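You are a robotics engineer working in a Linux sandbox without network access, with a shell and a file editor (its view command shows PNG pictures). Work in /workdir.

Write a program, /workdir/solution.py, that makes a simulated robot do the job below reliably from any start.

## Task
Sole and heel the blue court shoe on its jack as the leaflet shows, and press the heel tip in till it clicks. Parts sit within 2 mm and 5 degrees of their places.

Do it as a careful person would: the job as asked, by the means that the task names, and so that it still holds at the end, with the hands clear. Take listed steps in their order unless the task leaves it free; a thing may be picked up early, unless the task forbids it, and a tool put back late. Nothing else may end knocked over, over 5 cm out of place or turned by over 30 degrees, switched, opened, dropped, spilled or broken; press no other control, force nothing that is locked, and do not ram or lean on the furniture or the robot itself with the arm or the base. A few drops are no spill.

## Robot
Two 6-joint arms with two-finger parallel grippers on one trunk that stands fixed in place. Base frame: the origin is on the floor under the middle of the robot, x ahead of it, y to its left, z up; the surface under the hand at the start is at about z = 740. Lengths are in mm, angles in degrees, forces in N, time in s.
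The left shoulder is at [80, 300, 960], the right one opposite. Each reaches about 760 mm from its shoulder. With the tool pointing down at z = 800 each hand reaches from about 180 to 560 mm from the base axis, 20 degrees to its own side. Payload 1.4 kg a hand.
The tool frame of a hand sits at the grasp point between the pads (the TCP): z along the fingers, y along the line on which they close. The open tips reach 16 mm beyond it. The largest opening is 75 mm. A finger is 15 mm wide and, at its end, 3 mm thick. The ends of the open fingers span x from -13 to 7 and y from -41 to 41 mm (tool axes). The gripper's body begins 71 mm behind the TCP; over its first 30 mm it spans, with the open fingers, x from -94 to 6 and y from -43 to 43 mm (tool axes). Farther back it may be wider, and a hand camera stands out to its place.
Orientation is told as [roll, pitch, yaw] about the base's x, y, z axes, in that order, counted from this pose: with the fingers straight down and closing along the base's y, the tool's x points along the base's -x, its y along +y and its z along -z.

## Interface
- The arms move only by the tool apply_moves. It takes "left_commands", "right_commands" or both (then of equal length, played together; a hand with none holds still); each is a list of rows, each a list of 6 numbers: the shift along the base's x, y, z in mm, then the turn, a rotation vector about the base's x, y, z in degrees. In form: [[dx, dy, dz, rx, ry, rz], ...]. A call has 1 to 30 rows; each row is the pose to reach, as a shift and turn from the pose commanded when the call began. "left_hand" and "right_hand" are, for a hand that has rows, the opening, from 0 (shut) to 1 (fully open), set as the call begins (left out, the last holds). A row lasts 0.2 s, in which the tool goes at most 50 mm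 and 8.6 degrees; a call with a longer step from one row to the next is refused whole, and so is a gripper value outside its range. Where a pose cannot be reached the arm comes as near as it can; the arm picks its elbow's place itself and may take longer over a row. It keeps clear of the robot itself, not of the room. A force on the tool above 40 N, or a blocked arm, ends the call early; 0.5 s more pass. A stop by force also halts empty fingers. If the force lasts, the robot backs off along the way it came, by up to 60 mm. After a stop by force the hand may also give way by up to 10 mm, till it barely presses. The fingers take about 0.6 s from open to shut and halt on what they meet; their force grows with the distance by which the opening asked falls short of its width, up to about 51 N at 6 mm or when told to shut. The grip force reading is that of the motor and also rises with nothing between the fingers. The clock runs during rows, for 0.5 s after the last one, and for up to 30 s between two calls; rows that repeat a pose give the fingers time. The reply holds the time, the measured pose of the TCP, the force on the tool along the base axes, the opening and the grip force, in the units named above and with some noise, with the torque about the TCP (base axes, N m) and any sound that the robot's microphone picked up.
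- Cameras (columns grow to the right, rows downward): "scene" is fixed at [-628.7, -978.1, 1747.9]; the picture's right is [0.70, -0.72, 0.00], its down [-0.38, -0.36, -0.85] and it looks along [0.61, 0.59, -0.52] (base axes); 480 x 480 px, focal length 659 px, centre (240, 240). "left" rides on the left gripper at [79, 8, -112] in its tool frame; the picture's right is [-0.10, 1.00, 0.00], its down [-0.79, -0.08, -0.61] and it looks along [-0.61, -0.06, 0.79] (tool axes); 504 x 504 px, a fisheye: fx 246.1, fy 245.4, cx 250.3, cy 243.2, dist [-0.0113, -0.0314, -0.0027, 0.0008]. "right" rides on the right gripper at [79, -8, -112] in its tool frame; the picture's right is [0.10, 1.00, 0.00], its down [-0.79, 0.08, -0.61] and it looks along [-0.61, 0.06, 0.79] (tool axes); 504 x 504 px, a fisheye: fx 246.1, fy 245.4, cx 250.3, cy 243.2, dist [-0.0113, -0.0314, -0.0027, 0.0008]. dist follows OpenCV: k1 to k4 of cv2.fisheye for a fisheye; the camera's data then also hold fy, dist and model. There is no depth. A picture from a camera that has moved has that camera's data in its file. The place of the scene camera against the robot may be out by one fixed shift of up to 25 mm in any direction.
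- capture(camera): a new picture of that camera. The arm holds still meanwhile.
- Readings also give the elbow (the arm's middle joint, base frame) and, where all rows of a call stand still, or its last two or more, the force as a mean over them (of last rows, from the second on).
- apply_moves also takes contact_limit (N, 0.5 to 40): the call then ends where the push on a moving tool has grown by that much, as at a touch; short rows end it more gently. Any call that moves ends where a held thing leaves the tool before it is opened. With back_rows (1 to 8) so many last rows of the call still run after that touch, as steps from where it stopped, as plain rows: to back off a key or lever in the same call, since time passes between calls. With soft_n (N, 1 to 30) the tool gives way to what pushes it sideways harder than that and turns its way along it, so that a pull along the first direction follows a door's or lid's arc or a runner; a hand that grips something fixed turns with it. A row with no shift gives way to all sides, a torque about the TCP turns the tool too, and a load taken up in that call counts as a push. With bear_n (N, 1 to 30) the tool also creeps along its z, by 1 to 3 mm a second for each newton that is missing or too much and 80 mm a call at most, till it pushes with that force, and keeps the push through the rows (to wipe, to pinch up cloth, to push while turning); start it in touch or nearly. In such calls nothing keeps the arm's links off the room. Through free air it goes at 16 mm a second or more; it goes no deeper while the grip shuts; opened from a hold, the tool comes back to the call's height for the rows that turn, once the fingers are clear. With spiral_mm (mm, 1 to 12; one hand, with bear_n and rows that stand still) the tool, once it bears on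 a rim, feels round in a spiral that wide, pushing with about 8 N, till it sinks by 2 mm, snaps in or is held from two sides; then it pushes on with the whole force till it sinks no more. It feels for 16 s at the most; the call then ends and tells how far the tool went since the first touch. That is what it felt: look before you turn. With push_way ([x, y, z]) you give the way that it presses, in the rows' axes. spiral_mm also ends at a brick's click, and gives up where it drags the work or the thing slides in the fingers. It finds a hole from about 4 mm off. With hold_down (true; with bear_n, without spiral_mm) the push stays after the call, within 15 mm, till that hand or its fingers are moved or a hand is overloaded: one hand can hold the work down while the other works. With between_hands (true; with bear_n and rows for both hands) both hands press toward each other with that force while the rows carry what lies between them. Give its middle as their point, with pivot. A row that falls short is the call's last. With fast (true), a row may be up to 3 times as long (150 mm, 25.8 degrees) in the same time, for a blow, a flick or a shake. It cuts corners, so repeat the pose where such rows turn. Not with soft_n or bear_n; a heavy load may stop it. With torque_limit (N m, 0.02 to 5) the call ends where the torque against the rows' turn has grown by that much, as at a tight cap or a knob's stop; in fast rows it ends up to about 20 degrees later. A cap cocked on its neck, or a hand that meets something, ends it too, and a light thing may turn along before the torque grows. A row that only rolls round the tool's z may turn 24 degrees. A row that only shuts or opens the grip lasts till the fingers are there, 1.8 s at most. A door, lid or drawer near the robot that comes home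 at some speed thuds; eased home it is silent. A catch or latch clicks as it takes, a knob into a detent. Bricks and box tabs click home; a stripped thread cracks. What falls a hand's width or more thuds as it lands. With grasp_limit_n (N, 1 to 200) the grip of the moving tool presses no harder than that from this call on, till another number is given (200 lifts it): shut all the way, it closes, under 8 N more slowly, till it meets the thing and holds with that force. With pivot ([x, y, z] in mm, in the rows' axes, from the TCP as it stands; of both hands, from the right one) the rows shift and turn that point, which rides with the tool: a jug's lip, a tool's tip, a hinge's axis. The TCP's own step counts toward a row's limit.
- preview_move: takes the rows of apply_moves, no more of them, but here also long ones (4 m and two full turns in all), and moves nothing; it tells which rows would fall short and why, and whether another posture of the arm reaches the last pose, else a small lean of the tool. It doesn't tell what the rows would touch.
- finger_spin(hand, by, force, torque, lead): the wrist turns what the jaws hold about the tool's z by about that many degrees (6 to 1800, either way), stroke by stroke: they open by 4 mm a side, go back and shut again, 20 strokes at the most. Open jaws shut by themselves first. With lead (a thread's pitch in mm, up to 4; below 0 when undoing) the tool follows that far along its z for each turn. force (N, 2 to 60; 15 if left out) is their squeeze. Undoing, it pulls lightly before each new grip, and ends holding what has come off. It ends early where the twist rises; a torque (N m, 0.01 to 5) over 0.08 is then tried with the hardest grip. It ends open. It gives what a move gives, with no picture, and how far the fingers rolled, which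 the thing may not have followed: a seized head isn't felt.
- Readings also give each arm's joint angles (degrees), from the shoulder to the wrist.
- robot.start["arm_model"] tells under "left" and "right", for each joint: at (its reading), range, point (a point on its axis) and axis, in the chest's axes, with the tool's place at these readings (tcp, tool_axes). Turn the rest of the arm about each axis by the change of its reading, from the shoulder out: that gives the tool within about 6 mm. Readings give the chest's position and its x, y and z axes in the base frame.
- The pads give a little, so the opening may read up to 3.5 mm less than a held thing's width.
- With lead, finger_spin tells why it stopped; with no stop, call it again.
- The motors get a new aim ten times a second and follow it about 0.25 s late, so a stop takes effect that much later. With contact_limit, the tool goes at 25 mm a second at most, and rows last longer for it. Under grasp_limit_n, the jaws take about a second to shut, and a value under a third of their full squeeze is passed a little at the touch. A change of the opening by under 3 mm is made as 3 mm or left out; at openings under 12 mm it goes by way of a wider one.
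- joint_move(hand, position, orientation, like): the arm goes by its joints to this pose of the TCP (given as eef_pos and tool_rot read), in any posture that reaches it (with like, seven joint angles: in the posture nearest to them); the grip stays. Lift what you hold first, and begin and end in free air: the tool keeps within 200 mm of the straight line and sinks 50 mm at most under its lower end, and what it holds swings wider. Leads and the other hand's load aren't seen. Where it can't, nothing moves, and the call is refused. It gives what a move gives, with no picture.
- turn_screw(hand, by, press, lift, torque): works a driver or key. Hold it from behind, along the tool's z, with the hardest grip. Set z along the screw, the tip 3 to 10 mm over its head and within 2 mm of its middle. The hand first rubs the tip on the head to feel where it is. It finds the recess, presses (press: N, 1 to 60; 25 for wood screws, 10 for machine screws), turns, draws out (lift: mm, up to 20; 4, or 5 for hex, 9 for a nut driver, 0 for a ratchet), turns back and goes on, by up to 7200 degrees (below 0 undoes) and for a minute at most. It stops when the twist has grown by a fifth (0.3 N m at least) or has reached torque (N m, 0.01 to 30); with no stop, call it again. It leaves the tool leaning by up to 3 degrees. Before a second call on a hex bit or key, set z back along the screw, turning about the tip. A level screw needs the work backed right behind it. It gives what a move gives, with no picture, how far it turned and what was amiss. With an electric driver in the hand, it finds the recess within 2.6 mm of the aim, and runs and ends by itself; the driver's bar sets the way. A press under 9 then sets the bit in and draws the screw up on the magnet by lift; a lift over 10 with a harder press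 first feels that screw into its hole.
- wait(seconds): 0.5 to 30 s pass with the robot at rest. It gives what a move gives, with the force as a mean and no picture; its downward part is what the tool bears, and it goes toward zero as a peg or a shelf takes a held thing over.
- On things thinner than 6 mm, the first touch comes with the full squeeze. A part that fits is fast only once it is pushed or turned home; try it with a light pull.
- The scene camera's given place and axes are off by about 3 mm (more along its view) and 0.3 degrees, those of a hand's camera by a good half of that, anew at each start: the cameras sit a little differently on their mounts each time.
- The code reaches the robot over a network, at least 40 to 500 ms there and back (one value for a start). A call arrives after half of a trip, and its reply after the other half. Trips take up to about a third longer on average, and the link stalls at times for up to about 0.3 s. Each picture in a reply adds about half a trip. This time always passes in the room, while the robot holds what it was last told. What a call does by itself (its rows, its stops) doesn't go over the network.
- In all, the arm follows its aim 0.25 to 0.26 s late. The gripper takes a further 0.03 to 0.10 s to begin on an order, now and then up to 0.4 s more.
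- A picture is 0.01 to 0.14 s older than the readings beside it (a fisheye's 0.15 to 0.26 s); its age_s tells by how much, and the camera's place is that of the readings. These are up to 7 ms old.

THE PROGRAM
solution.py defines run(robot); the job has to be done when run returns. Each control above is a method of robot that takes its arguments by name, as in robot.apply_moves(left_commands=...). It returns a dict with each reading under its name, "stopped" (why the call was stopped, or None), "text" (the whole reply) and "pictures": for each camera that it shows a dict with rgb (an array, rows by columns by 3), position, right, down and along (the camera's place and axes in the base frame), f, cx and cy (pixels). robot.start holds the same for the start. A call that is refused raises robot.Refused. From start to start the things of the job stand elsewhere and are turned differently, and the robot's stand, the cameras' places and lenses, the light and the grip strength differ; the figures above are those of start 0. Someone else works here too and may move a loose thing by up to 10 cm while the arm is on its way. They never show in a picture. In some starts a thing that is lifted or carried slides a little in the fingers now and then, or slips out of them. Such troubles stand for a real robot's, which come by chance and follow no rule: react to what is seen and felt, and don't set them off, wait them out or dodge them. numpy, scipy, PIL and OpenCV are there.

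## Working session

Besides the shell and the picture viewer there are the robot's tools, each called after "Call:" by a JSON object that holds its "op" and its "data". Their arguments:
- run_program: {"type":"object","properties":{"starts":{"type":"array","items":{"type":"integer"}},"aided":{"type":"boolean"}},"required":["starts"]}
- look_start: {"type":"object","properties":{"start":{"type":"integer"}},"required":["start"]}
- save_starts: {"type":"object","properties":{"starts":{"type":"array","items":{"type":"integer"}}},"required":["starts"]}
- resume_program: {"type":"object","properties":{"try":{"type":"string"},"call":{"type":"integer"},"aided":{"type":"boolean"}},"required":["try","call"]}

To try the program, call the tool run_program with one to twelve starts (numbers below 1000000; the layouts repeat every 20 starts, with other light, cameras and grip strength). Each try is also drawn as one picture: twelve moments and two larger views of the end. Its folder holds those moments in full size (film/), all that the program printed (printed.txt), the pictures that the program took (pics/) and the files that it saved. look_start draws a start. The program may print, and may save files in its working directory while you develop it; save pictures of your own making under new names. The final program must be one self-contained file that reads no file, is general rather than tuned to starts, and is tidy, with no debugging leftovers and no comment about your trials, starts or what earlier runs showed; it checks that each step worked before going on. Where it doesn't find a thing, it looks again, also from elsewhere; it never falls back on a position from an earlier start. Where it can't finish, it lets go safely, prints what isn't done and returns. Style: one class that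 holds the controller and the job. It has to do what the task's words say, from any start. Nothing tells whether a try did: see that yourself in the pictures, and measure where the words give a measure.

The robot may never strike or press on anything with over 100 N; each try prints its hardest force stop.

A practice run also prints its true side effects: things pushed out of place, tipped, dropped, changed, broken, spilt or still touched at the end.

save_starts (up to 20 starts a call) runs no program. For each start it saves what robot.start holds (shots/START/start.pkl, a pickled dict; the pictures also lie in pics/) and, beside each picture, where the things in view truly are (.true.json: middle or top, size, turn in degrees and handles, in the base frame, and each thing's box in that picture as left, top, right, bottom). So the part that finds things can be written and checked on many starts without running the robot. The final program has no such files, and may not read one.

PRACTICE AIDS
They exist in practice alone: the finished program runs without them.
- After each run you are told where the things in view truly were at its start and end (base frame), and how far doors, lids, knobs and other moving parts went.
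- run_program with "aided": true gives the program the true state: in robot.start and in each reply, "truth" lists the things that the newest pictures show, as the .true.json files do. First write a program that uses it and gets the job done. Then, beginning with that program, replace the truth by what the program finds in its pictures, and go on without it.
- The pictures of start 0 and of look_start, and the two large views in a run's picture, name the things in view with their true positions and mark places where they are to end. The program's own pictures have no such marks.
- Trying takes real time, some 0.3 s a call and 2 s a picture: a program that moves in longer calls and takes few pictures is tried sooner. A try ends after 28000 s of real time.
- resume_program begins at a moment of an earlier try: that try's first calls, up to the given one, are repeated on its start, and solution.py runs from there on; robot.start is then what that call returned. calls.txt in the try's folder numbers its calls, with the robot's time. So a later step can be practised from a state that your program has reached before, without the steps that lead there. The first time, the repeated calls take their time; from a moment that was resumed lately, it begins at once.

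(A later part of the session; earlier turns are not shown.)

Call:
{"op": "run_program", "data": {"starts": [92,96,97,93,81,82,83,87,91,94,98,80]}}

```text
start 92: the program ran to its end; ended at 634 s after 368 calls; force stops 0; side effects: none; picture: runs/022_start92/film.png
truly, at the start (base frame, mm): steel shank middle [408.0, 238.0, 779.0], turned -180.0 degrees; leather sole middle [368.0, 159.0, 782.0], turned -180.0 degrees; cork filler middle [301.0, -84.0, 759.0], turned -177.0 degrees; rubber tread middle [431.0, -78.0, 760.0], turned -177.0 degrees; block heel middle [447.0, -165.0, 764.0], turned -177.0 degrees; heel plate middle [373.0, -169.0, 759.0], turned -177.0 degrees; heel tip middle [416.0, -281.0, 748.0], turned 3.0 degrees; white strap middle [385.0, -305.0, 744.0]; white strap end middle [473.0, -304.0, 746.0], turned -90.0 degrees; black strap middle [385.0, -364.0, 743.0]; white strap end middle [297.0, -304.0, 746.0], turned -90.0 degrees; black strap end middle [496.0, -364.0, 746.0], turned -90.0 degrees; sole rest middle [368.0, 184.0, 770.0], turned -180.0 degrees; black strap end middle [274.0, -364.0, 746.0], turned -90.0 degrees; tagged party shoe middle [340.0, 450.0, 760.0], turned -2.0 degrees; cork sandal sole middle [385.0, -469.0, 760.0], turned 0.0 degrees
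truly, at the end (base frame, mm): leather sole middle [376.0, 21.0, 869.0], turned -180.0 degrees; rubber tread middle [302.0, 23.0, 892.0], turned -180.0 degrees; block heel middle [466.0, 20.0, 867.0], turned -180.0 degrees; heel plate middle [467.0, 20.0, 884.0], turned -180.0 degrees; heel tip middle [466.0, 20.0, 884.0], turned 180.0 degrees; tagged party shoe middle [340.0, 450.0, 760.0], turned -2.0 degrees; cork sandal sole middle [385.0, -469.0, 760.0], turned 0.0 degrees; black strap middle [385.0, -364.0, 743.0]; black strap end middle [274.0, -364.0, 746.0], turned -90.0 degrees; white strap end middle [297.0, -304.0, 746.0], turned -90.0 degrees; white strap middle [385.0, -305.0, 744.0]; black strap end middle [496.0, -364.0, 746.0], turned -90.0 degrees; white strap end middle [473.0, -304.0, 746.0], turned -90.0 degrees; pink shoe box right lid wing middle [349.0, 564.0, 741.0], turned to 0.0 degrees (shut 90.0, open 0.0); sole rest middle [369.0, 183.0, 770.0], turned 180.0 degrees; pattern card middle [614.0, -470.0, 860.0], turned -90.0 degrees
truly, parts that move: pink shoe box right lid wing turns from 90 (shut) to 0 (open) degrees: 0 at the start, 0 to 0 on the way, 0 at the end; pink shoe box lid turns from 90 (shut) to 0 (open) degrees: -0 at the start, -0 to -0 on the way, -0 at the end; pink shoe box right back ear turns from 90 (shut) to 0 (open) degrees: 0 at the start, 0 to 0 on the way, 0 at the end; pink shoe box right inner wall turns from 90 (shut) to 0 (open) degrees: 0 at the start, 0 to 0 on the way, 0 at the end; pink shoe box right wall top turns from 90 (shut) to 0 (open) degrees: 0 at the start, 0 to 0 on the way, 0 at the end; pink shoe box back wall turns from 90 (shut) to 0 (open) degrees: -0 at the start, -0 to -0 on the way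, -0 at the end; pink shoe box tuck flap turns from 90 (shut) to 0 (open) degrees: -0 at the start, -0 to -0 on the way, -0 at the end
The shoe is soled and heeled, and the tip has clicked home.

start 96: the program ran to its end; ended at 806 s after 453 calls; force stops 0; side effects: none; picture: runs/022_start96/film.png
truly, at the start (base frame, mm): steel shank middle [454.0, 225.0, 779.0], turned 178.0 degrees; leather sole middle [412.0, 147.0, 782.0], turned 178.0 degrees; cork filler middle [357.0, -98.0, 759.0], turned -180.0 degrees; rubber tread middle [487.0, -98.0, 760.0], turned -180.0 degrees; block heel middle [500.0, -243.0, 760.0], turned 137.0 degrees; heel plate middle [424.0, -186.0, 759.0], turned -180.0 degrees; heel tip middle [390.0, -241.0, 748.0], turned 4.0 degrees; white strap middle [435.0, -305.0, 744.0]; white strap end middle [347.0, -304.0, 746.0], turned -90.0 degrees; black strap middle [435.0, -364.0, 743.0]; black strap end middle [324.0, -364.0, 746.0], turned -90.0 degrees; white strap end middle [523.0, -304.0, 746.0], turned -90.0 degrees; sole rest middle [413.0, 172.0, 770.0], turned 178.0 degrees; tagged party shoe middle [390.0, 450.0, 760.0], turned -2.0 degrees; black strap end middle [546.0, -364.0, 746.0], turned -90.0 degrees; parts board middle [425.0, -138.0, 752.0], turned -90.0 degrees
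truly, at the end (base frame, mm): leather sole middle [425.0, 20.0, 869.0], turned -180.0 degrees; rubber tread middle [352.0, 22.0, 892.0], turned -180.0 degrees; block heel middle [516.0, 20.0, 867.0], turned -180.0 degrees; heel plate middle [517.0, 20.0, 884.0], turned -180.0 degrees; heel tip middle [516.0, 20.0, 884.0], turned 180.0 degrees; black strap end middle [324.0, -364.0, 746.0], turned -90.0 degrees; tagged party shoe middle [390.0, 450.0, 760.0], turned -2.0 degrees; white strap end middle [347.0, -304.0, 746.0], turned -90.0 degrees; cork sandal sole middle [435.0, -469.0, 760.0], turned 0.0 degrees; black strap middle [435.0, -364.0, 743.0]; white strap middle [435.0, -305.0, 744.0]; pink shoe box right back ear middle [297.0, 549.0, 741.0], turned to 0.0 degrees (shut 90.0, open 0.0); pink shoe box right inner wall middle [198.0, 476.0, 741.0], turned to 0.0 degrees (shut 90.0, open 0.0); pink shoe box right wall top middle [198.0, 510.0, 741.0], turned to 0.0 degrees (shut 90.0, open 0.0); pink shoe box right lid wing middle [399.0, 564.0, 741.0], turned to 0.0 degrees (shut 90.0, open 0.0); white strap end middle [523.0, -304.0, 746.0], turned -90.0 degrees
truly, parts that move: pink shoe box right inner wall turns from 90 (shut) to 0 (open) degrees: 0 at the start, 0 to 0 on the way, 0 at the end; pink shoe box right back ear turns from 90 (shut) to 0 (open) degrees: 0 at the start, 0 to 0 on the way, 0 at the end; pink shoe box right wall top turns from 90 (shut) to 0 (open) degrees: 0 at the start, 0 to 0 on the way, 0 at the end; pink shoe box right lid wing turns from 90 (shut) to 0 (open) degrees: 0 at the start, 0 to 0 on the way, 0 at the end; pink shoe box right outer wall turns from 90 (shut) to 0 (open) degrees: 0 at the start, 0 to 0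 on the way, 0 at the end; pink shoe box right front ear turns from 90 (shut) to 0 (open) degrees: -0 at the start, -0 to -0 on the way, -0 at the end
The shoe is soled and heeled, and the tip has clicked home.

start 97: the program ran to its end; ended at 636 s after 406 calls; force stops 0; side effects: none; picture: runs/022_start97/film.png
truly, at the start (base frame, mm): steel shank middle [458.0, 230.0, 779.0], turned 173.0 degrees; leather sole middle [409.0, 157.0, 782.0], turned 173.0 degrees; cork filler middle [357.0, -98.0, 759.0], turned -180.0 degrees; rubber tread middle [487.0, -98.0, 760.0], turned -180.0 degrees; block heel middle [499.0, -186.0, 764.0], turned 180.0 degrees; heel plate middle [424.0, -186.0, 759.0], turned 180.0 degrees; heel tip middle [532.0, -268.0, 748.0], turned -42.0 degrees; white strap middle [435.0, -305.0, 744.0]; white strap end middle [347.0, -304.0, 746.0], turned -90.0 degrees; black strap middle [435.0, -364.0, 743.0]; black strap end middle [324.0, -364.0, 746.0], turned -90.0 degrees; sole rest middle [412.0, 182.0, 770.0], turned 173.0 degrees; white strap end middle [523.0, -304.0, 746.0], turned -90.0 degrees; tagged party shoe middle [390.0, 450.0, 760.0], turned -2.0 degrees; black strap end middle [546.0, -364.0, 746.0], turned -90.0 degrees; parts board middle [425.0, -138.0, 752.0], turned -90.0 degrees
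truly, at the end (base frame, mm): leather sole middle [426.0, 21.0, 869.0], turned -180.0 degrees; rubber tread middle [352.0, 23.0, 892.0], turned -180.0 degrees; block heel middle [516.0, 20.0, 867.0], turned -180.0 degrees; heel plate middle [517.0, 20.0, 884.0], turned -180.0 degrees; heel tip middle [516.0, 20.0, 884.0], turned 180.0 degrees; tagged party shoe middle [390.0, 450.0, 760.0], turned -2.0 degrees; black strap end middle [324.0, -364.0, 746.0], turned -90.0 degrees; white strap end middle [347.0, -304.0, 746.0], turned -90.0 degrees; cork sandal sole middle [435.0, -469.0, 760.0], turned 0.0 degrees; black strap middle [435.0, -364.0, 743.0]; white strap middle [435.0, -305.0, 744.0]; white strap end middle [523.0, -304.0, 746.0], turned -90.0 degrees; black strap end middle [546.0, -364.0, 746.0], turned -90.0 degrees; sole rest middle [412.0, 182.0, 770.0], turned 173.0 degrees; parts board middle [424.0, -138.0, 752.0], turned -90.0 degrees; pattern card middle [667.0, -471.0, 860.0], turned -91.0 degrees
truly, parts that move: pink shoe box right back ear turns from 90 (shut) to 0 (open) degrees: 0 at the start, 0 to 0 on the way, 0 at the end; pink shoe box right lid wing turns from 90 (shut) to 0 (open) degrees: 0 at the start, 0 to 0 on the way, 0 at the end; pink shoe box lid turns from 90 (shut) to 0 (open) degrees: -0 at the start, -0 to -0 on the way, -0 at the end; pink shoe box right inner wall turns from 90 (shut) to 0 (open) degrees: 0 at the start, 0 to 0 on the way, 0 at the end; pink shoe box right wall top turns from 90 (shut) to 0 (open) degrees: 0 at the start, 0 to 0 on the way, 0 at the end; pink shoe box right outer wall turns from 90 (shut) to 0 (open) degrees: 0 at the start, 0 to 0 on the way, 0 at the end; pink shoe box tuck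 flap turns from 90 (shut) to 0 (open) degrees: -0 at the start, -0 to -0 on the way, -0 at the end
Trying again: the plate has left the fingers.
The shoe is soled and heeled, and the tip has clicked home.

start 93: the program ran to its end; ended at 682 s after 434 calls; force stops 0; side effects: none; picture: runs/022_start93/film.png
truly, at the start (base frame, mm): steel shank middle [465.0, 223.0, 779.0], turned 180.0 degrees; leather sole middle [425.0, 145.0, 782.0], turned 180.0 degrees; cork filler middle [357.0, -98.0, 759.0], turned 180.0 degrees; rubber tread middle [487.0, -98.0, 760.0], turned 180.0 degrees; block heel middle [488.0, -251.0, 756.0], turned 13.0 degrees; heel plate middle [424.0, -186.0, 759.0], turned -180.0 degrees; heel tip middle [345.0, -268.0, 748.0], turned 11.0 degrees; white strap middle [435.0, -305.0, 744.0]; white strap end middle [347.0, -304.0, 746.0], turned -90.0 degrees; black strap middle [435.0, -364.0, 743.0]; black strap end middle [324.0, -364.0, 746.0], turned -90.0 degrees; white strap end middle [523.0, -304.0, 746.0], turned -90.0 degrees; sole rest middle [425.0, 170.0, 770.0], turned -180.0 degrees; tagged party shoe middle [390.0, 450.0, 760.0], turned -2.0 degrees; black strap end middle [546.0, -364.0, 746.0], turned -90.0 degrees; cork sandal sole middle [435.0, -469.0, 760.0], turned 0.0 degrees
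truly, at the end (base frame, mm): leather sole middle [426.0, 21.0, 869.0], turned -180.0 degrees; rubber tread middle [352.0, 22.0, 892.0], turned -180.0 degrees; block heel middle [516.0, 21.0, 867.0], turned 180.0 degrees; heel plate middle [517.0, 20.0, 884.0], turned 180.0 degrees; heel tip middle [516.0, 21.0, 884.0], turned 180.0 degrees; black strap end middle [324.0, -364.0, 746.0], turned -90.0 degrees; tagged party shoe middle [390.0, 450.0, 760.0], turned -2.0 degrees; white strap end middle [347.0, -304.0, 746.0], turned -90.0 degrees; cork sandal sole middle [435.0, -469.0, 760.0], turned 0.0 degrees; black strap middle [435.0, -364.0, 743.0]; white strap middle [435.0, -305.0, 744.0]; pink shoe box right back ear middle [297.0, 549.0, 741.0], turned to 0.0 degrees (shut 90.0, open 0.0); pink shoe box right inner wall middle [198.0, 476.0, 741.0], turned to 0.0 degrees (shut 90.0, open 0.0); pink shoe box right wall top middle [198.0, 510.0, 741.0], turned to 0.0 degrees (shut 90.0, open 0.0); white strap end middle [523.0, -304.0, 746.0], turned -90.0 degrees; black strap end middle [546.0, -364.0, 746.0], turned -90.0 degrees
truly, parts that move: pink shoe box right back ear turns from 90 (shut) to 0 (open) degrees: 0 at the start, 0 to 0 on the way, 0 at the end; pink shoe box right lid wing turns from 90 (shut) to 0 (open) degrees: 0 at the start, 0 to 0 on the way, 0 at the end; pink shoe box lid turns from 90 (shut) to 0 (open) degrees: -0 at the start, -0 to -0 on the way, -0 at the end; pink shoe box right inner wall turns from 90 (shut) to 0 (open) degrees: 0 at the start, 0 to 0 on the way, 0 at the end; pink shoe box right wall top turns from 90 (shut) to 0 (open) degrees: 0 at the start, 0 to 0 on the way, 0 at the end; pink shoe box right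 outer wall turns from 90 (shut) to 0 (open) degrees: 0 at the start, 0 to 0 on the way, 0 at the end; pink shoe box back wall turns from 90 (shut) to 0 (open) degrees: -0 at the start, -0 to -0 on the way, -0 at the end; pink shoe box tuck flap turns from 90 (shut) to 0 (open) degrees: -0 at the start, -0 to -0 on the way, -0 at the end
The shoe is soled and heeled, and the tip has clicked home.

start 81: the program ran to its end; ended at 882 s after 390 calls; force stops 0; side effects: none; picture: runs/022_start81/film.png
truly, at the start (base frame, mm): steel shank middle [412.0, 174.0, 779.0], turned 177.0 degrees; leather sole middle [369.0, 97.0, 782.0], turned 177.0 degrees; cork filler middle [301.0, -170.0, 759.0], turned 175.0 degrees; rubber tread middle [431.0, -180.0, 760.0], turned 175.0 degrees; block heel middle [435.0, -269.0, 764.0], turned 175.0 degrees; heel plate middle [361.0, -263.0, 759.0], turned 175.0 degrees; heel tip middle [248.0, -245.0, 755.0], turned -47.0 degrees; white strap middle [385.0, -355.0, 744.0]; white strap end middle [473.0, -354.0, 746.0], turned -90.0 degrees; parts board middle [366.0, -215.0, 752.0], turned -95.0 degrees; tagged party shoe middle [340.0, 400.0, 760.0], turned -2.0 degrees; white strap end middle [297.0, -354.0, 746.0], turned -90.0 degrees; black strap middle [385.0, -414.0, 743.0]; black strap end middle [496.0, -414.0, 746.0], turned -90.0 degrees; black strap end middle [274.0, -414.0, 746.0], turned -90.0 degrees; sole rest middle [370.0, 122.0, 770.0], turned 177.0 degrees
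truly, at the end (base frame, mm): leather sole middle [375.0, -29.0, 869.0], turned 180.0 degrees; rubber tread middle [301.0, -28.0, 893.0], turned 180.0 degrees; block heel middle [466.0, -30.0, 867.0], turned 180.0 degrees; heel plate middle [467.0, -30.0, 884.0], turned 180.0 degrees; heel tip middle [466.0, -30.0, 884.0], turned 180.0 degrees; tagged party shoe middle [340.0, 400.0, 760.0], turned -2.0 degrees; white strap end middle [297.0, -354.0, 746.0], turned -90.0 degrees; black strap end middle [274.0, -414.0, 746.0], turned -90.0 degrees; black strap middle [385.0, -414.0, 743.0]; white strap middle [385.0, -355.0, 744.0]; cork sandal sole middle [385.0, -519.0, 760.0], turned 0.0 degrees; pink shoe box right lid wing middle [349.0, 514.0, 741.0], turned to 0.0 degrees (shut 90.0, open 0.0); white strap end middle [473.0, -354.0, 746.0], turned -90.0 degrees; black strap end middle [496.0, -414.0, 746.0], turned -90.0 degrees; parts board middle [366.0, -215.0, 752.0], turned -95.0 degrees; pattern card middle [614.0, -520.0, 860.0], turned -90.0 degrees
truly, parts that move: pink shoe box right lid wing turns from 90 (shut) to 0 (open) degrees: 0 at the start, 0 to 0 on the way, 0 at the end; pink shoe box right back ear turns from 90 (shut) to 0 (open) degrees: 0 at the start, 0 to 0 on the way, 0 at the end; pink shoe box right inner wall turns from 90 (shut) to 0 (open) degrees: 0 at the start, 0 to 0 on the way, 0 at the end; pink shoe box lid turns from 90 (shut) to 0 (open) degrees: -0 at the start, -0 to -0 on the way, -0 at the end; pink shoe box right wall top turns from 90 (shut) to 0 (open) degrees: 0 at the start, 0 to 0 on the way, 0 at the end; pink shoe box tuck flap turns from 90 (shut) to 0 (open) degrees: -0 at the start, -0 to -0 on the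 way, -0 at the end; pink shoe box back wall turns from 90 (shut) to 0 (open) degrees: -0 at the start, -0 to -0 on the way, -0 at the end
The shoe is soled and heeled, and the tip has clicked home.

start 82: the program ran to its end; ended at 1020 s after 471 calls; force stops 0; side effects: none; picture: runs/022_start82/film.png
truly, at the start (base frame, mm): steel shank middle [500.0, 305.0, 779.0], turned -177.0 degrees; leather sole middle [464.0, 224.0, 782.0], turned -177.0 degrees; cork filler middle [389.0, -41.0, 759.0], turned 179.0 degrees; rubber tread middle [519.0, -42.0, 760.0], turned 179.0 degrees; block heel middle [571.0, -199.0, 756.0], turned 7.0 degrees; heel plate middle [455.0, -129.0, 759.0], turned 179.0 degrees; heel tip middle [326.0, -113.0, 748.0], turned 78.0 degrees; black strap end middle [374.0, -314.0, 746.0], turned -90.0 degrees; white strap end middle [397.0, -254.0, 746.0], turned -90.0 degrees; sole rest middle [463.0, 250.0, 770.0], turned -177.0 degrees; black strap middle [485.0, -314.0, 743.0]; white strap middle [485.0, -255.0, 744.0]; cork sandal sole middle [485.0, -419.0, 760.0], turned 0.0 degrees; white strap end middle [573.0, -254.0, 746.0], turned -90.0 degrees; black strap end middle [596.0, -314.0, 746.0], turned -90.0 degrees; tagged party shoe middle [440.0, 500.0, 760.0], turned -2.0 degrees
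truly, at the end (base frame, mm): leather sole middle [475.0, 71.0, 869.0], turned -180.0 degrees; rubber tread middle [401.0, 73.0, 892.0], turned -179.0 degrees; block heel middle [566.0, 70.0, 867.0], turned -180.0 degrees; heel plate middle [567.0, 71.0, 884.0], turned -180.0 degrees; heel tip middle [566.0, 70.0, 884.0], turned 180.0 degrees; black strap end middle [374.0, -314.0, 746.0], turned -90.0 degrees; tagged party shoe middle [440.0, 500.0, 760.0], turned -2.0 degrees; cork sandal sole middle [485.0, -419.0, 760.0], turned 0.0 degrees; white strap end middle [397.0, -254.0, 746.0], turned -90.0 degrees; pink shoe box right inner wall middle [248.0, 526.0, 741.0], turned to 0.0 degrees (shut 90.0, open 0.0); black strap middle [485.0, -314.0, 743.0]; pink shoe box right wall top middle [248.0, 560.0, 741.0], turned to 0.0 degrees (shut 90.0, open 0.0); sole rest middle [463.0, 249.0, 770.0], turned -178.0 degrees; pink shoe box right back ear middle [347.0, 599.0, 741.0], turned to 0.0 degrees (shut 90.0, open 0.0); white strap middle [485.0, -255.0, 744.0]; pink shoe box right outer wall middle [248.0, 595.0, 741.0], turned to 0.0 degrees (shut 90.0, open 0.0)
truly, parts that move: pink shoe box right inner wall turns from 90 (shut) to 0 (open) degrees: 0 at the start, 0 to 0 on the way, 0 at the end; pink shoe box right wall top turns from 90 (shut) to 0 (open) degrees: 0 at the start, 0 to 0 on the way, 0 at the end; pink shoe box right back ear turns from 90 (shut) to 0 (open) degrees: 0 at the start, 0 to 0 on the way, 0 at the end; pink shoe box right outer wall turns from 90 (shut) to 0 (open) degrees: 0 at the start, 0 to 0 on the way, 0 at the end
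The shoe is soled and heeled, and the tip has clicked home.

start 83: the program ran to its end; ended at 583 s after 337 calls; force stops 0; side effects: none; picture: runs/022_start83/film.png
truly, at the start (base frame, mm): steel shank middle [444.0, 133.0, 779.0], turned -176.0 degrees; leather sole middle [411.0, 52.0, 782.0], turned -176.0 degrees; cork filler middle [341.0, -178.0, 759.0], turned 177.0 degrees; rubber tread middle [471.0, -185.0, 760.0], turned 177.0 degrees; block heel middle [483.0, -356.0, 756.0], turned -128.0 degrees; heel plate middle [404.0, -269.0, 759.0], turned 177.0 degrees; heel tip middle [350.0, -267.0, 757.0], turned 152.0 degrees; tagged party shoe middle [390.0, 350.0, 760.0], turned -2.0 degrees; parts board middle [407.0, -221.0, 752.0], turned -93.0 degrees; white strap end middle [347.0, -404.0, 746.0], turned -90.0 degrees; white strap middle [435.0, -405.0, 744.0]; black strap middle [435.0, -464.0, 743.0]; pink shoe box right lid wing middle [399.0, 464.0, 741.0], turned to 0.0 degrees (shut 90.0, open 0.0); black strap end middle [324.0, -464.0, 746.0], turned -90.0 degrees; unsoled court shoe middle [425.0, -79.0, 830.0], turned -180.0 degrees; pink shoe box right back ear middle [297.0, 449.0, 741.0], turned to 0.0 degrees (shut 90.0, open 0.0)
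truly, at the end (base frame, mm): leather sole middle [426.0, -79.0, 869.0], turned -180.0 degrees; rubber tread middle [352.0, -78.0, 892.0], turned -179.0 degrees; block heel middle [516.0, -79.0, 867.0], turned -180.0 degrees; heel plate middle [517.0, -80.0, 884.0], turned -180.0 degrees; heel tip middle [516.0, -80.0, 884.0], turned 180.0 degrees; tagged party shoe middle [390.0, 350.0, 760.0], turned -2.0 degrees; white strap end middle [347.0, -404.0, 746.0], turned -90.0 degrees; black strap end middle [324.0, -464.0, 746.0], turned -90.0 degrees; pink shoe box right lid wing middle [399.0, 464.0, 741.0], turned to 0.0 degrees (shut 90.0, open 0.0); white strap middle [435.0, -405.0, 744.0]; black strap middle [435.0, -464.0, 743.0]; cork sandal sole middle [435.0, -569.0, 760.0], turned 0.0 degrees; white strap end middle [523.0, -404.0, 746.0], turned -90.0 degrees; parts board middle [407.0, -221.0, 752.0], turned -93.0 degrees; black strap end middle [546.0, -464.0, 746.0], turned -90.0 degrees; pink shoe box tuck flap middle [492.0, 585.0, 741.0], turned to -0.0 degrees (shut 90.0, open 0.0)
truly, parts that move: pink shoe box right lid wing turns from 90 (shut) to 0 (open) degrees: 0 at the start, 0 to 0 on the way, 0 at the end; pink shoe box right back ear turns from 90 (shut) to 0 (open) degrees: 0 at the start, 0 to 0 on the way, 0 at the end; pink shoe box right inner wall turns from 90 (shut) to 0 (open) degrees: 0 at the start, 0 to 0 on the way, 0 at the end; pink shoe box right wall top turns from 90 (shut) to 0 (open) degrees: 0 at the start, 0 to 0 on the way, 0 at the end; pink shoe box right outer wall turns from 90 (shut) to 0 (open) degrees: 0 at the start, 0 to 0 on the way, 0 at the end; pink shoe box lid turns from 90 (shut) to 0 (open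) degrees: -0 at the start, -0 to -0 on the way, -0 at the end; pink shoe box tuck flap turns from 90 (shut) to 0 (open) degrees: -0 at the start, -0 to -0 on the way, -0 at the end; pink shoe box back wall turns from 90 (shut) to 0 (open) degrees: -0 at the start, -0 to -0 on the way, -0 at the end
The shoe is soled and heeled, and the tip has clicked home.

start 87: the program ran to its end; ended at 635 s after 427 calls; force stops 0; side effects: none; picture: runs/022_start87/film.png
truly, at the start (base frame, mm): steel shank middle [507.0, 192.0, 779.0], turned 177.0 degrees; leather sole middle [463.0, 116.0, 782.0], turned 177.0 degrees; cork filler middle [407.0, -148.0, 759.0], turned -180.0 degrees; rubber tread middle [537.0, -148.0, 760.0], turned -180.0 degrees; block heel middle [554.0, -312.0, 756.0], turned 166.0 degrees; heel plate middle [474.0, -236.0, 759.0], turned -180.0 degrees; heel tip middle [560.0, -247.0, 756.0], turned -175.0 degrees; white strap end middle [397.0, -354.0, 746.0], turned -90.0 degrees; tagged party shoe middle [440.0, 400.0, 760.0], turned -2.0 degrees; white strap middle [485.0, -355.0, 744.0]; black strap end middle [374.0, -414.0, 746.0], turned -90.0 degrees; parts board middle [475.0, -188.0, 752.0], turned -90.0 degrees; black strap middle [485.0, -414.0, 743.0]; sole rest middle [464.0, 141.0, 770.0], turned 177.0 degrees; white strap end middle [573.0, -354.0, 746.0], turned -90.0 degrees; pink shoe box right inner wall middle [248.0, 426.0, 741.0], turned to 0.0 degrees (shut 90.0, open 0.0)
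truly, at the end (base frame, mm): leather sole middle [475.0, -29.0, 869.0], turned -180.0 degrees; rubber tread middle [402.0, -28.0, 892.0], turned -180.0 degrees; block heel middle [566.0, -30.0, 867.0], turned 180.0 degrees; heel plate middle [567.0, -29.0, 884.0], turned 180.0 degrees; heel tip middle [566.0, -30.0, 884.0], turned 179.0 degrees; black strap end middle [374.0, -414.0, 746.0], turned -90.0 degrees; white strap end middle [397.0, -354.0, 746.0], turned -90.0 degrees; tagged party shoe middle [440.0, 400.0, 760.0], turned -2.0 degrees; pink shoe box right inner wall middle [248.0, 426.0, 741.0], turned to 0.0 degrees (shut 90.0, open 0.0); pink shoe box right back ear middle [347.0, 499.0, 741.0], turned to 0.0 degrees (shut 90.0, open 0.0); pink shoe box right outer wall middle [248.0, 495.0, 741.0], turned to 0.0 degrees (shut 90.0, open 0.0); black strap middle [485.0, -414.0, 743.0]; white strap middle [485.0, -355.0, 744.0]; pink shoe box right lid wing middle [449.0, 514.0, 741.0], turned to 0.0 degrees (shut 90.0, open 0.0); cork sandal sole middle [485.0, -519.0, 760.0], turned 0.0 degrees; white strap end middle [573.0, -354.0, 746.0], turned -90.0 degrees
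truly, parts that move: pink shoe box right inner wall turns from 90 (shut) to 0 (open) degrees: 0 at the start, 0 to 0 on the way, 0 at the end; pink shoe box right lid wing turns from 90 (shut) to 0 (open) degrees: 0 at the start, 0 to 0 on the way, 0 at the end; pink shoe box lid turns from 90 (shut) to 0 (open) degrees: -0 at the start, -0 to -0 on the way, -0 at the end; pink shoe box tuck flap turns from 90 (shut) to 0 (open) degrees: -0 at the start, -0 to -0 on the way, -0 at the end; pink shoe box right back ear turns from 90 (shut) to 0 (open) degrees: 0 at the start, 0 to 0 on the way, 0 at the end; pink shoe box right front ear turns from 90 (shut) to 0 (open) degrees: -0 at the start, -0 to -0 on the way, -0 at the end; pink shoe box back wall turns from 90 (shut) to 0 (open) degrees: -0 at the start, -0 to -0 on the way, -0 at the end; pink shoe box right outer wall turns from 90 (shut) to 0 (open) degrees: 0 at the start, 0 to 0 on the way, 0 at the end
The shoe is soled and heeled, and the tip has clicked home.

start 91: the program ran to its end; ended at 694 s after 391 calls; force stops 0; side effects: none; picture: runs/022_start91/film.png
truly, at the start (base frame, mm): steel shank middle [512.0, 260.0, 779.0], turned -180.0 degrees; leather sole middle [473.0, 181.0, 782.0], turned -180.0 degrees; cork filler middle [396.0, -93.0, 759.0], turned 180.0 degrees; rubber tread middle [526.0, -94.0, 760.0], turned 180.0 degrees; block heel middle [534.0, -232.0, 761.0], turned 143.0 degrees; heel plate middle [462.0, -182.0, 759.0], turned 180.0 degrees; heel tip middle [393.0, -228.0, 749.0], turned 19.0 degrees; white strap end middle [397.0, -304.0, 746.0], turned -90.0 degrees; black strap end middle [374.0, -364.0, 746.0], turned -90.0 degrees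; white strap middle [485.0, -305.0, 744.0]; black strap middle [485.0, -364.0, 743.0]; sole rest middle [472.0, 207.0, 770.0], turned -180.0 degrees; tagged party shoe middle [440.0, 450.0, 760.0], turned -2.0 degrees; white strap end middle [573.0, -304.0, 746.0], turned -90.0 degrees; parts board middle [463.0, -134.0, 752.0], turned -90.0 degrees; cork sandal sole middle [485.0, -469.0, 760.0], turned 0.0 degrees
truly, at the end (base frame, mm): leather sole middle [475.0, 22.0, 869.0], turned -179.0 degrees; rubber tread middle [401.0, 22.0, 892.0], turned -179.0 degrees; block heel middle [566.0, 23.0, 867.0], turned -179.0 degrees; heel plate middle [566.0, 23.0, 885.0], turned -179.0 degrees; heel tip middle [566.0, 23.0, 885.0], turned -180.0 degrees; black strap end middle [374.0, -364.0, 746.0], turned -90.0 degrees; tagged party shoe middle [440.0, 450.0, 760.0], turned -2.0 degrees; white strap end middle [397.0, -304.0, 746.0], turned -90.0 degrees; pink shoe box right inner wall middle [248.0, 476.0, 741.0], turned to 0.0 degrees (shut 90.0, open 0.0); pink shoe box right wall top middle [248.0, 510.0, 741.0], turned to 0.0 degrees (shut 90.0, open 0.0); cork sandal sole middle [485.0, -469.0, 760.0], turned 0.0 degrees; black strap middle [485.0, -364.0, 743.0]; pink shoe box right back ear middle [347.0, 549.0, 741.0], turned to 0.0 degrees (shut 90.0, open 0.0); pink shoe box right outer wall middle [248.0, 545.0, 741.0], turned to 0.0 degrees (shut 90.0, open 0.0); white strap middle [485.0, -305.0, 744.0]; pink shoe box right lid wing middle [449.0, 564.0, 741.0], turned to 0.0 degrees (shut 90.0, open 0.0)
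truly, parts that move: pink shoe box right inner wall turns from 90 (shut) to 0 (open) degrees: 0 at the start, 0 to 0 on the way, 0 at the end; pink shoe box right wall top turns from 90 (shut) to 0 (open) degrees: 0 at the start, 0 to 0 on the way, 0 at the end; pink shoe box right back ear turns from 90 (shut) to 0 (open) degrees: 0 at the start, 0 to 0 on the way, 0 at the end; pink shoe box right outer wall turns from 90 (shut) to 0 (open) degrees: 0 at the start, 0 to 0 on the way, 0 at the end; pink shoe box right lid wing turns from 90 (shut) to 0 (open) degrees: 0 at the start, 0 to 0 on the way, 0 at the end
The shoe is soled and heeled, and the tip has clicked home.

start 94: the program ran to its end; ended at 711 s after 415 calls; force stops 0; side effects: none; picture: runs/022_start94/film.png
truly, at the start (base frame, mm): steel shank middle [443.0, 331.0, 779.0], turned -171.0 degrees; leather sole middle [416.0, 248.0, 782.0], turned -171.0 degrees; cork filler middle [355.0, 21.0, 759.0], turned 178.0 degrees; rubber tread middle [484.0, 16.0, 760.0], turned 178.0 degrees; block heel middle [435.0, -158.0, 756.0], turned 84.0 degrees; heel plate middle [419.0, -70.0, 759.0], turned 178.0 degrees; heel tip middle [360.0, -107.0, 750.0], turned 121.0 degrees; sole rest middle [412.0, 273.0, 770.0], turned -171.0 degrees; cork sandal sole middle [435.0, -369.0, 760.0], turned 0.0 degrees; black strap middle [435.0, -264.0, 743.0]; black strap end middle [324.0, -264.0, 746.0], turned -90.0 degrees; white strap middle [435.0, -205.0, 744.0]; white strap end middle [347.0, -204.0, 746.0], turned -90.0 degrees; unsoled court shoe middle [425.0, 121.0, 830.0], turned -180.0 degrees; black strap end middle [546.0, -264.0, 746.0], turned -90.0 degrees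; white strap end middle [523.0, -204.0, 746.0], turned -90.0 degrees
truly, at the end (base frame, mm): leather sole middle [425.0, 121.0, 869.0], turned -180.0 degrees; rubber tread middle [352.0, 122.0, 892.0], turned -179.0 degrees; block heel middle [516.0, 120.0, 867.0], turned -180.0 degrees; heel plate middle [517.0, 120.0, 884.0], turned -180.0 degrees; heel tip middle [516.0, 120.0, 884.0], turned -180.0 degrees; cork sandal sole middle [435.0, -369.0, 760.0], turned 0.0 degrees; black strap end middle [324.0, -264.0, 746.0], turned -90.0 degrees; sole rest middle [413.0, 271.0, 770.0], turned -172.0 degrees; tagged party shoe middle [390.0, 550.0, 760.0], turned -2.0 degrees; black strap middle [435.0, -264.0, 743.0]; white strap end middle [347.0, -204.0, 746.0], turned -90.0 degrees; white strap middle [435.0, -205.0, 744.0]; unsoled court shoe middle [425.0, 121.0, 830.0], turned -180.0 degrees; pink shoe box right inner wall middle [198.0, 576.0, 741.0], turned to 0.0 degrees (shut 90.0, open 0.0); black strap end middle [546.0, -264.0, 746.0], turned -90.0 degrees; pink shoe box right wall top middle [198.0, 610.0, 741.0], turned to 0.0 degrees (shut 90.0, open 0.0)
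truly, parts that move: pink shoe box right inner wall turns from 90 (shut) to 0 (open) degrees: 0 at the start, 0 to 0 on the way, 0 at the end; pink shoe box right wall top turns from 90 (shut) to 0 (open) degrees: 0 at the start, 0 to 0 on the way, 0 at the end; pink shoe box right back ear turns from 90 (shut) to 0 (open) degrees: 0 at the start, 0 to 0 on the way, 0 at the end
The shoe is soled and heeled, and the tip has clicked home.

start 98: the program ran to its end; ended at 1762 s after 953 calls; force stops 0; side effects: none; picture: runs/022_start98/film.png
truly, at the start (base frame, mm): steel shank middle [554.0, 200.0, 779.0], turned -178.0 degrees; leather sole middle [517.0, 120.0, 782.0], turned -178.0 degrees; cork filler middle [448.0, -134.0, 759.0], turned -178.0 degrees; rubber tread middle [578.0, -130.0, 760.0], turned -178.0 degrees; block heel middle [606.0, -294.0, 756.0], turned 66.0 degrees; heel plate middle [518.0, -220.0, 759.0], turned -178.0 degrees; heel tip middle [446.0, -331.0, 748.0], turned -91.0 degrees; white strap end middle [476.0, -352.0, 746.0], turned -91.0 degrees; black strap end middle [424.0, -414.0, 746.0], turned -90.0 degrees; tagged party shoe middle [490.0, 400.0, 760.0], turned -2.0 degrees; pink shoe box right inner wall middle [298.0, 426.0, 741.0], turned to 0.0 degrees (shut 90.0, open 0.0); parts board middle [517.0, -172.0, 752.0], turned -88.0 degrees; white strap middle [564.0, -354.0, 744.0]; black strap middle [535.0, -414.0, 743.0]; sole rest middle [516.0, 145.0, 770.0], turned -178.0 degrees; pink shoe box right wall top middle [298.0, 460.0, 741.0], turned to 0.0 degrees (shut 90.0, open 0.0)
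truly, at the end (base frame, mm): leather sole middle [525.0, -30.0, 869.0], turned 179.0 degrees; rubber tread middle [452.0, -27.0, 893.0], turned 179.0 degrees; block heel middle [615.0, -31.0, 867.0], turned 179.0 degrees; heel plate middle [616.0, -32.0, 884.0], turned 179.0 degrees; heel tip middle [616.0, -32.0, 884.0], turned -177.0 degrees; pink shoe box right inner wall middle [298.0, 426.0, 741.0], turned to 0.0 degrees (shut 90.0, open 0.0); black strap end middle [424.0, -414.0, 746.0], turned -90.0 degrees; tagged party shoe middle [490.0, 400.0, 760.0], turned -2.0 degrees; white strap end middle [476.0, -352.0, 746.0], turned -91.0 degrees; black strap middle [535.0, -414.0, 743.0]; pink shoe box right lid wing middle [499.0, 514.0, 741.0], turned to 0.0 degrees (shut 90.0, open 0.0); cork sandal sole middle [535.0, -519.0, 760.0], turned 0.0 degrees; white strap middle [564.0, -354.0, 744.0]; parts board middle [517.0, -173.0, 752.0], turned -89.0 degrees; pink shoe box lid middle [497.0, 635.0, 741.0], turned to -0.0 degrees (shut 90.0, open 0.0); sole rest middle [516.0, 145.0, 770.0], turned -178.0 degrees
truly, parts that move: pink shoe box right inner wall turns from 90 (shut) to 0 (open) degrees: 0 at the start, 0 to 0 on the way, 0 at the end; pink shoe box right wall top turns from 90 (shut) to 0 (open) degrees: 0 at the start, 0 to 0 on the way, 0 at the end; pink shoe box right outer wall turns from 90 (shut) to 0 (open) degrees: 0 at the start, 0 to 0 on the way, 0 at the end; pink shoe box right lid wing turns from 90 (shut) to 0 (open) degrees: 0 at the start, 0 to 0 on the way, 0 at the end; pink shoe box right back ear turns from 90 (shut) to 0 (open) degrees: 0 at the start, 0 to 0 on the way, 0 at the end; pink shoe box right front ear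 turns from 90 (shut) to 0 (open) degrees: -0 at the start, -0 to -0 on the way, -0 at the end; pink shoe box tuck flap turns from 90 (shut) to 0 (open) degrees: -0 at the start, -0 to -0 on the way, -0 at the end; pink shoe box lid turns from 90 (shut) to 0 (open) degrees: -0 at the start, -0 to -0 on the way, -0 at the end
Trying again: the shank is not seen where it was.
Trying again: the tip has not clicked.
Trying again: the tip has not clicked.
Trying again: the tip has not clicked.
Trying again: the tip has not clicked.
Trying again: the tip does not go on.
Trying again: the tip has not clicked.
Trying again: the tip has left the fingers.
Trying again: the tip is not seen where it was.
Not done: tip.

start 80: the program ran to its end; ended at 600 s after 372 calls; force stops 0; side effects: none; picture: runs/022_start80/film.png
truly, at the start (base frame, mm): steel shank middle [457.0, 172.0, 779.0], turned 178.0 degrees; leather sole middle [415.0, 94.0, 782.0], turned 178.0 degrees; cork filler middle [347.0, -144.0, 759.0], turned -177.0 degrees; rubber tread middle [477.0, -137.0, 760.0], turned -177.0 degrees; block heel middle [493.0, -225.0, 764.0], turned -177.0 degrees; heel plate middle [419.0, -228.0, 759.0], turned -177.0 degrees; heel tip middle [321.0, -311.0, 750.0], turned -155.0 degrees; white strap end middle [347.0, -354.0, 746.0], turned -90.0 degrees; white strap middle [435.0, -355.0, 744.0]; tagged party shoe middle [390.0, 400.0, 760.0], turned -2.0 degrees; black strap middle [435.0, -414.0, 743.0]; parts board middle [417.0, -180.0, 752.0], turned -87.0 degrees; black strap end middle [324.0, -414.0, 746.0], turned -90.0 degrees; white strap end middle [523.0, -354.0, 746.0], turned -90.0 degrees; sole rest middle [416.0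, 120.0, 770.0], turned 178.0 degrees; black strap end middle [546.0, -414.0, 746.0], turned -90.0 degrees
truly, at the end (base frame, mm): leather sole middle [425.0, -29.0, 869.0], turned -180.0 degrees; rubber tread middle [351.0, -27.0, 892.0], turned -179.0 degrees; block heel middle [516.0, -30.0, 867.0], turned 179.0 degrees; heel plate middle [517.0, -29.0, 884.0], turned -180.0 degrees; heel tip middle [516.0, -30.0, 884.0], turned -180.0 degrees; tagged party shoe middle [390.0, 400.0, 760.0], turned -2.0 degrees; black strap end middle [324.0, -414.0, 746.0], turned -90.0 degrees; white strap end middle [347.0, -354.0, 746.0], turned -90.0 degrees; black strap middle [435.0, -414.0, 743.0]; white strap middle [435.0, -355.0, 744.0]; pink shoe box right back ear middle [297.0, 499.0, 741.0], turned to 0.0 degrees (shut 90.0, open 0.0); pink shoe box right lid wing middle [399.0, 514.0, 741.0], turned to 0.0 degrees (shut 90.0, open 0.0); cork sandal sole middle [435.0, -519.0, 760.0], turned 0.0 degrees; pink shoe box right inner wall middle [198.0, 426.0, 741.0], turned to 0.0 degrees (shut 90.0, open 0.0); pink shoe box right wall top middle [198.0, 460.0, 741.0], turned to 0.0 degrees (shut 90.0, open 0.0); pink shoe box right outer wall middle [198.0, 495.0, 741.0], turned to 0.0 degrees (shut 90.0, open 0.0)
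truly, parts that move: pink shoe box right back ear turns from 90 (shut) to 0 (open) degrees: 0 at the start, 0 to 0 on the way, 0 at the end; pink shoe box right lid wing turns from 90 (shut) to 0 (open) degrees: 0 at the start, 0 to 0 on the way, 0 at the end; pink shoe box right inner wall turns from 90 (shut) to 0 (open) degrees: 0 at the start, 0 to 0 on the way, 0 at the end; pink shoe box back wall turns from 90 (shut) to 0 (open) degrees: -0 at the start, -0 to -0 on the way, -0 at the end; pink shoe box right wall top turns from 90 (shut) to 0 (open) degrees: 0 at the start, 0 to 0 on the way, 0 at the end; pink shoe box right outer wall turns from 90 (shut) to 0 (open) degrees: 0 at the start, 0 to 0 on the way, 0 at the end; pink shoe box lid turns from 90 (shut) to 0 (open) degrees: -0 at the start, -0 to -0 on the way, -0 at the end
The shoe is soled and heeled, and the tip has clicked home.
```

View /workdir/runs/022_start98/film.png

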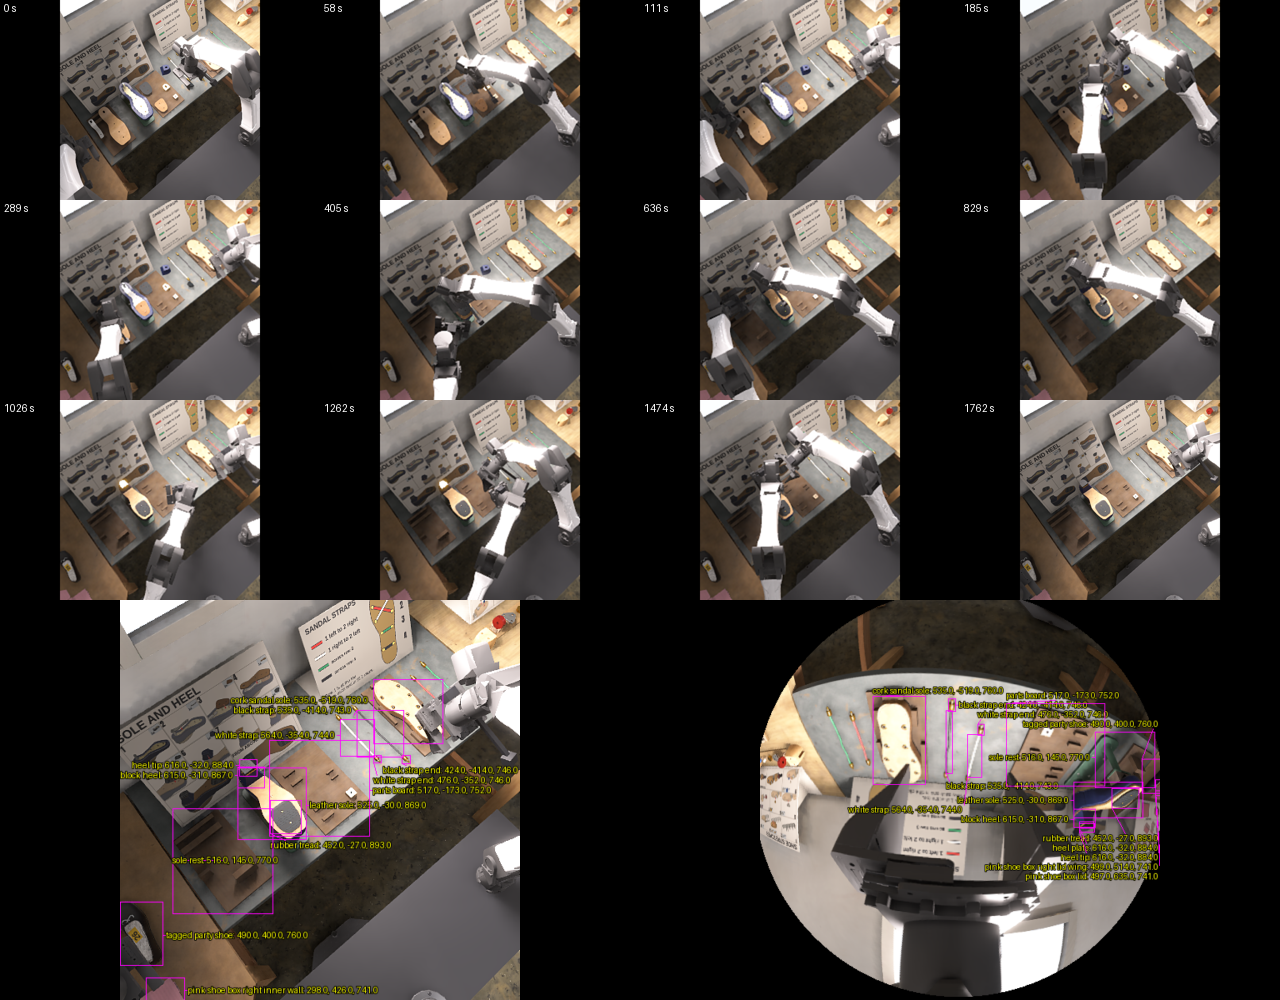

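```bash
cd /workdir; cp solution.py /tmp/solution_022.py; ls runs/022_start98 runs/022_start98/film; ls runs/022_start98/pics | wc -l; ls runs/022_start98/pics | tail -4; cat runs/022_start98/pics/$(ls runs/022_start98/pics | grep json | tail -1) | head -c 700; for d in runs/01[89]_start{58,78} runs/02*_start{58,78}; do [ -d $d ] && echo $d && grep -E "PICK tip|PRESS|push|snap|MISHAP" $d/trace.txt | cut -c1-120; done
```

```text
runs/022_start98:
calls.txt
film
film.png
pics
printed.txt
solution.py

runs/022_start98/film:
00_0s.png
01_58s.png
02_111s.png
03_185s.png
04_289s.png
05_405s.png
06_636s.png
07_829s.png
08_1026s.png
09_1262s.png
10_1474s.png
11_1762s.png
826
998_left.json
998_left.png
999_right.json
999_right.png
{"position": [575.0, -197.7, 1033.5], "right": [-0.8704, 0.1223, -0.4769], "down": [-0.4373, 0.2529, 0.863], "along": [0.2262, 0.9597, -0.1666], "f": 246.1, "cx": 250.3, "cy": 243.2, "fy": 245.4, "dist": [-0.0113, -0.0314, -0.0027, 0.0008], "model": "fisheye", "age_s": 0.227}runs/018_start58
44 MISHAP the shank is not seen where it was
65 MISHAP the shank is not seen where it was
394 PICK tip right way [-0.26 0.00 -0.97] close [-0.00 -1.00 0.00] at [-8 0 49] width 34.9
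435 PICK tip right way [0.71 0.00 -0.71] close [0.00 1.00 0.00] at [-5 0 51] width 34.9
448 MISHAP the tip is not seen where it was
550 MISHAP the tip does not go on
578 PRESS right
579    push [603.1 -26.7 907.7] F [1 1 4] 33.5
580    push [601.5 -25.2 903.9] F [1 1 10] 33.5
581    push [603.3 -24.1 907.0] F [-1 -0 3] 33.5
582   REPLY ['heard: snap', 'stopped in row 7 (right hand): the arm was blocked; the commanded pose is now the measured'
582    push [603.6 -24.5 902.4] F [-3 -1 3] 33.5
583    push [603.5 -25.0 901.9] F [-3 -1 2] 33.5
```

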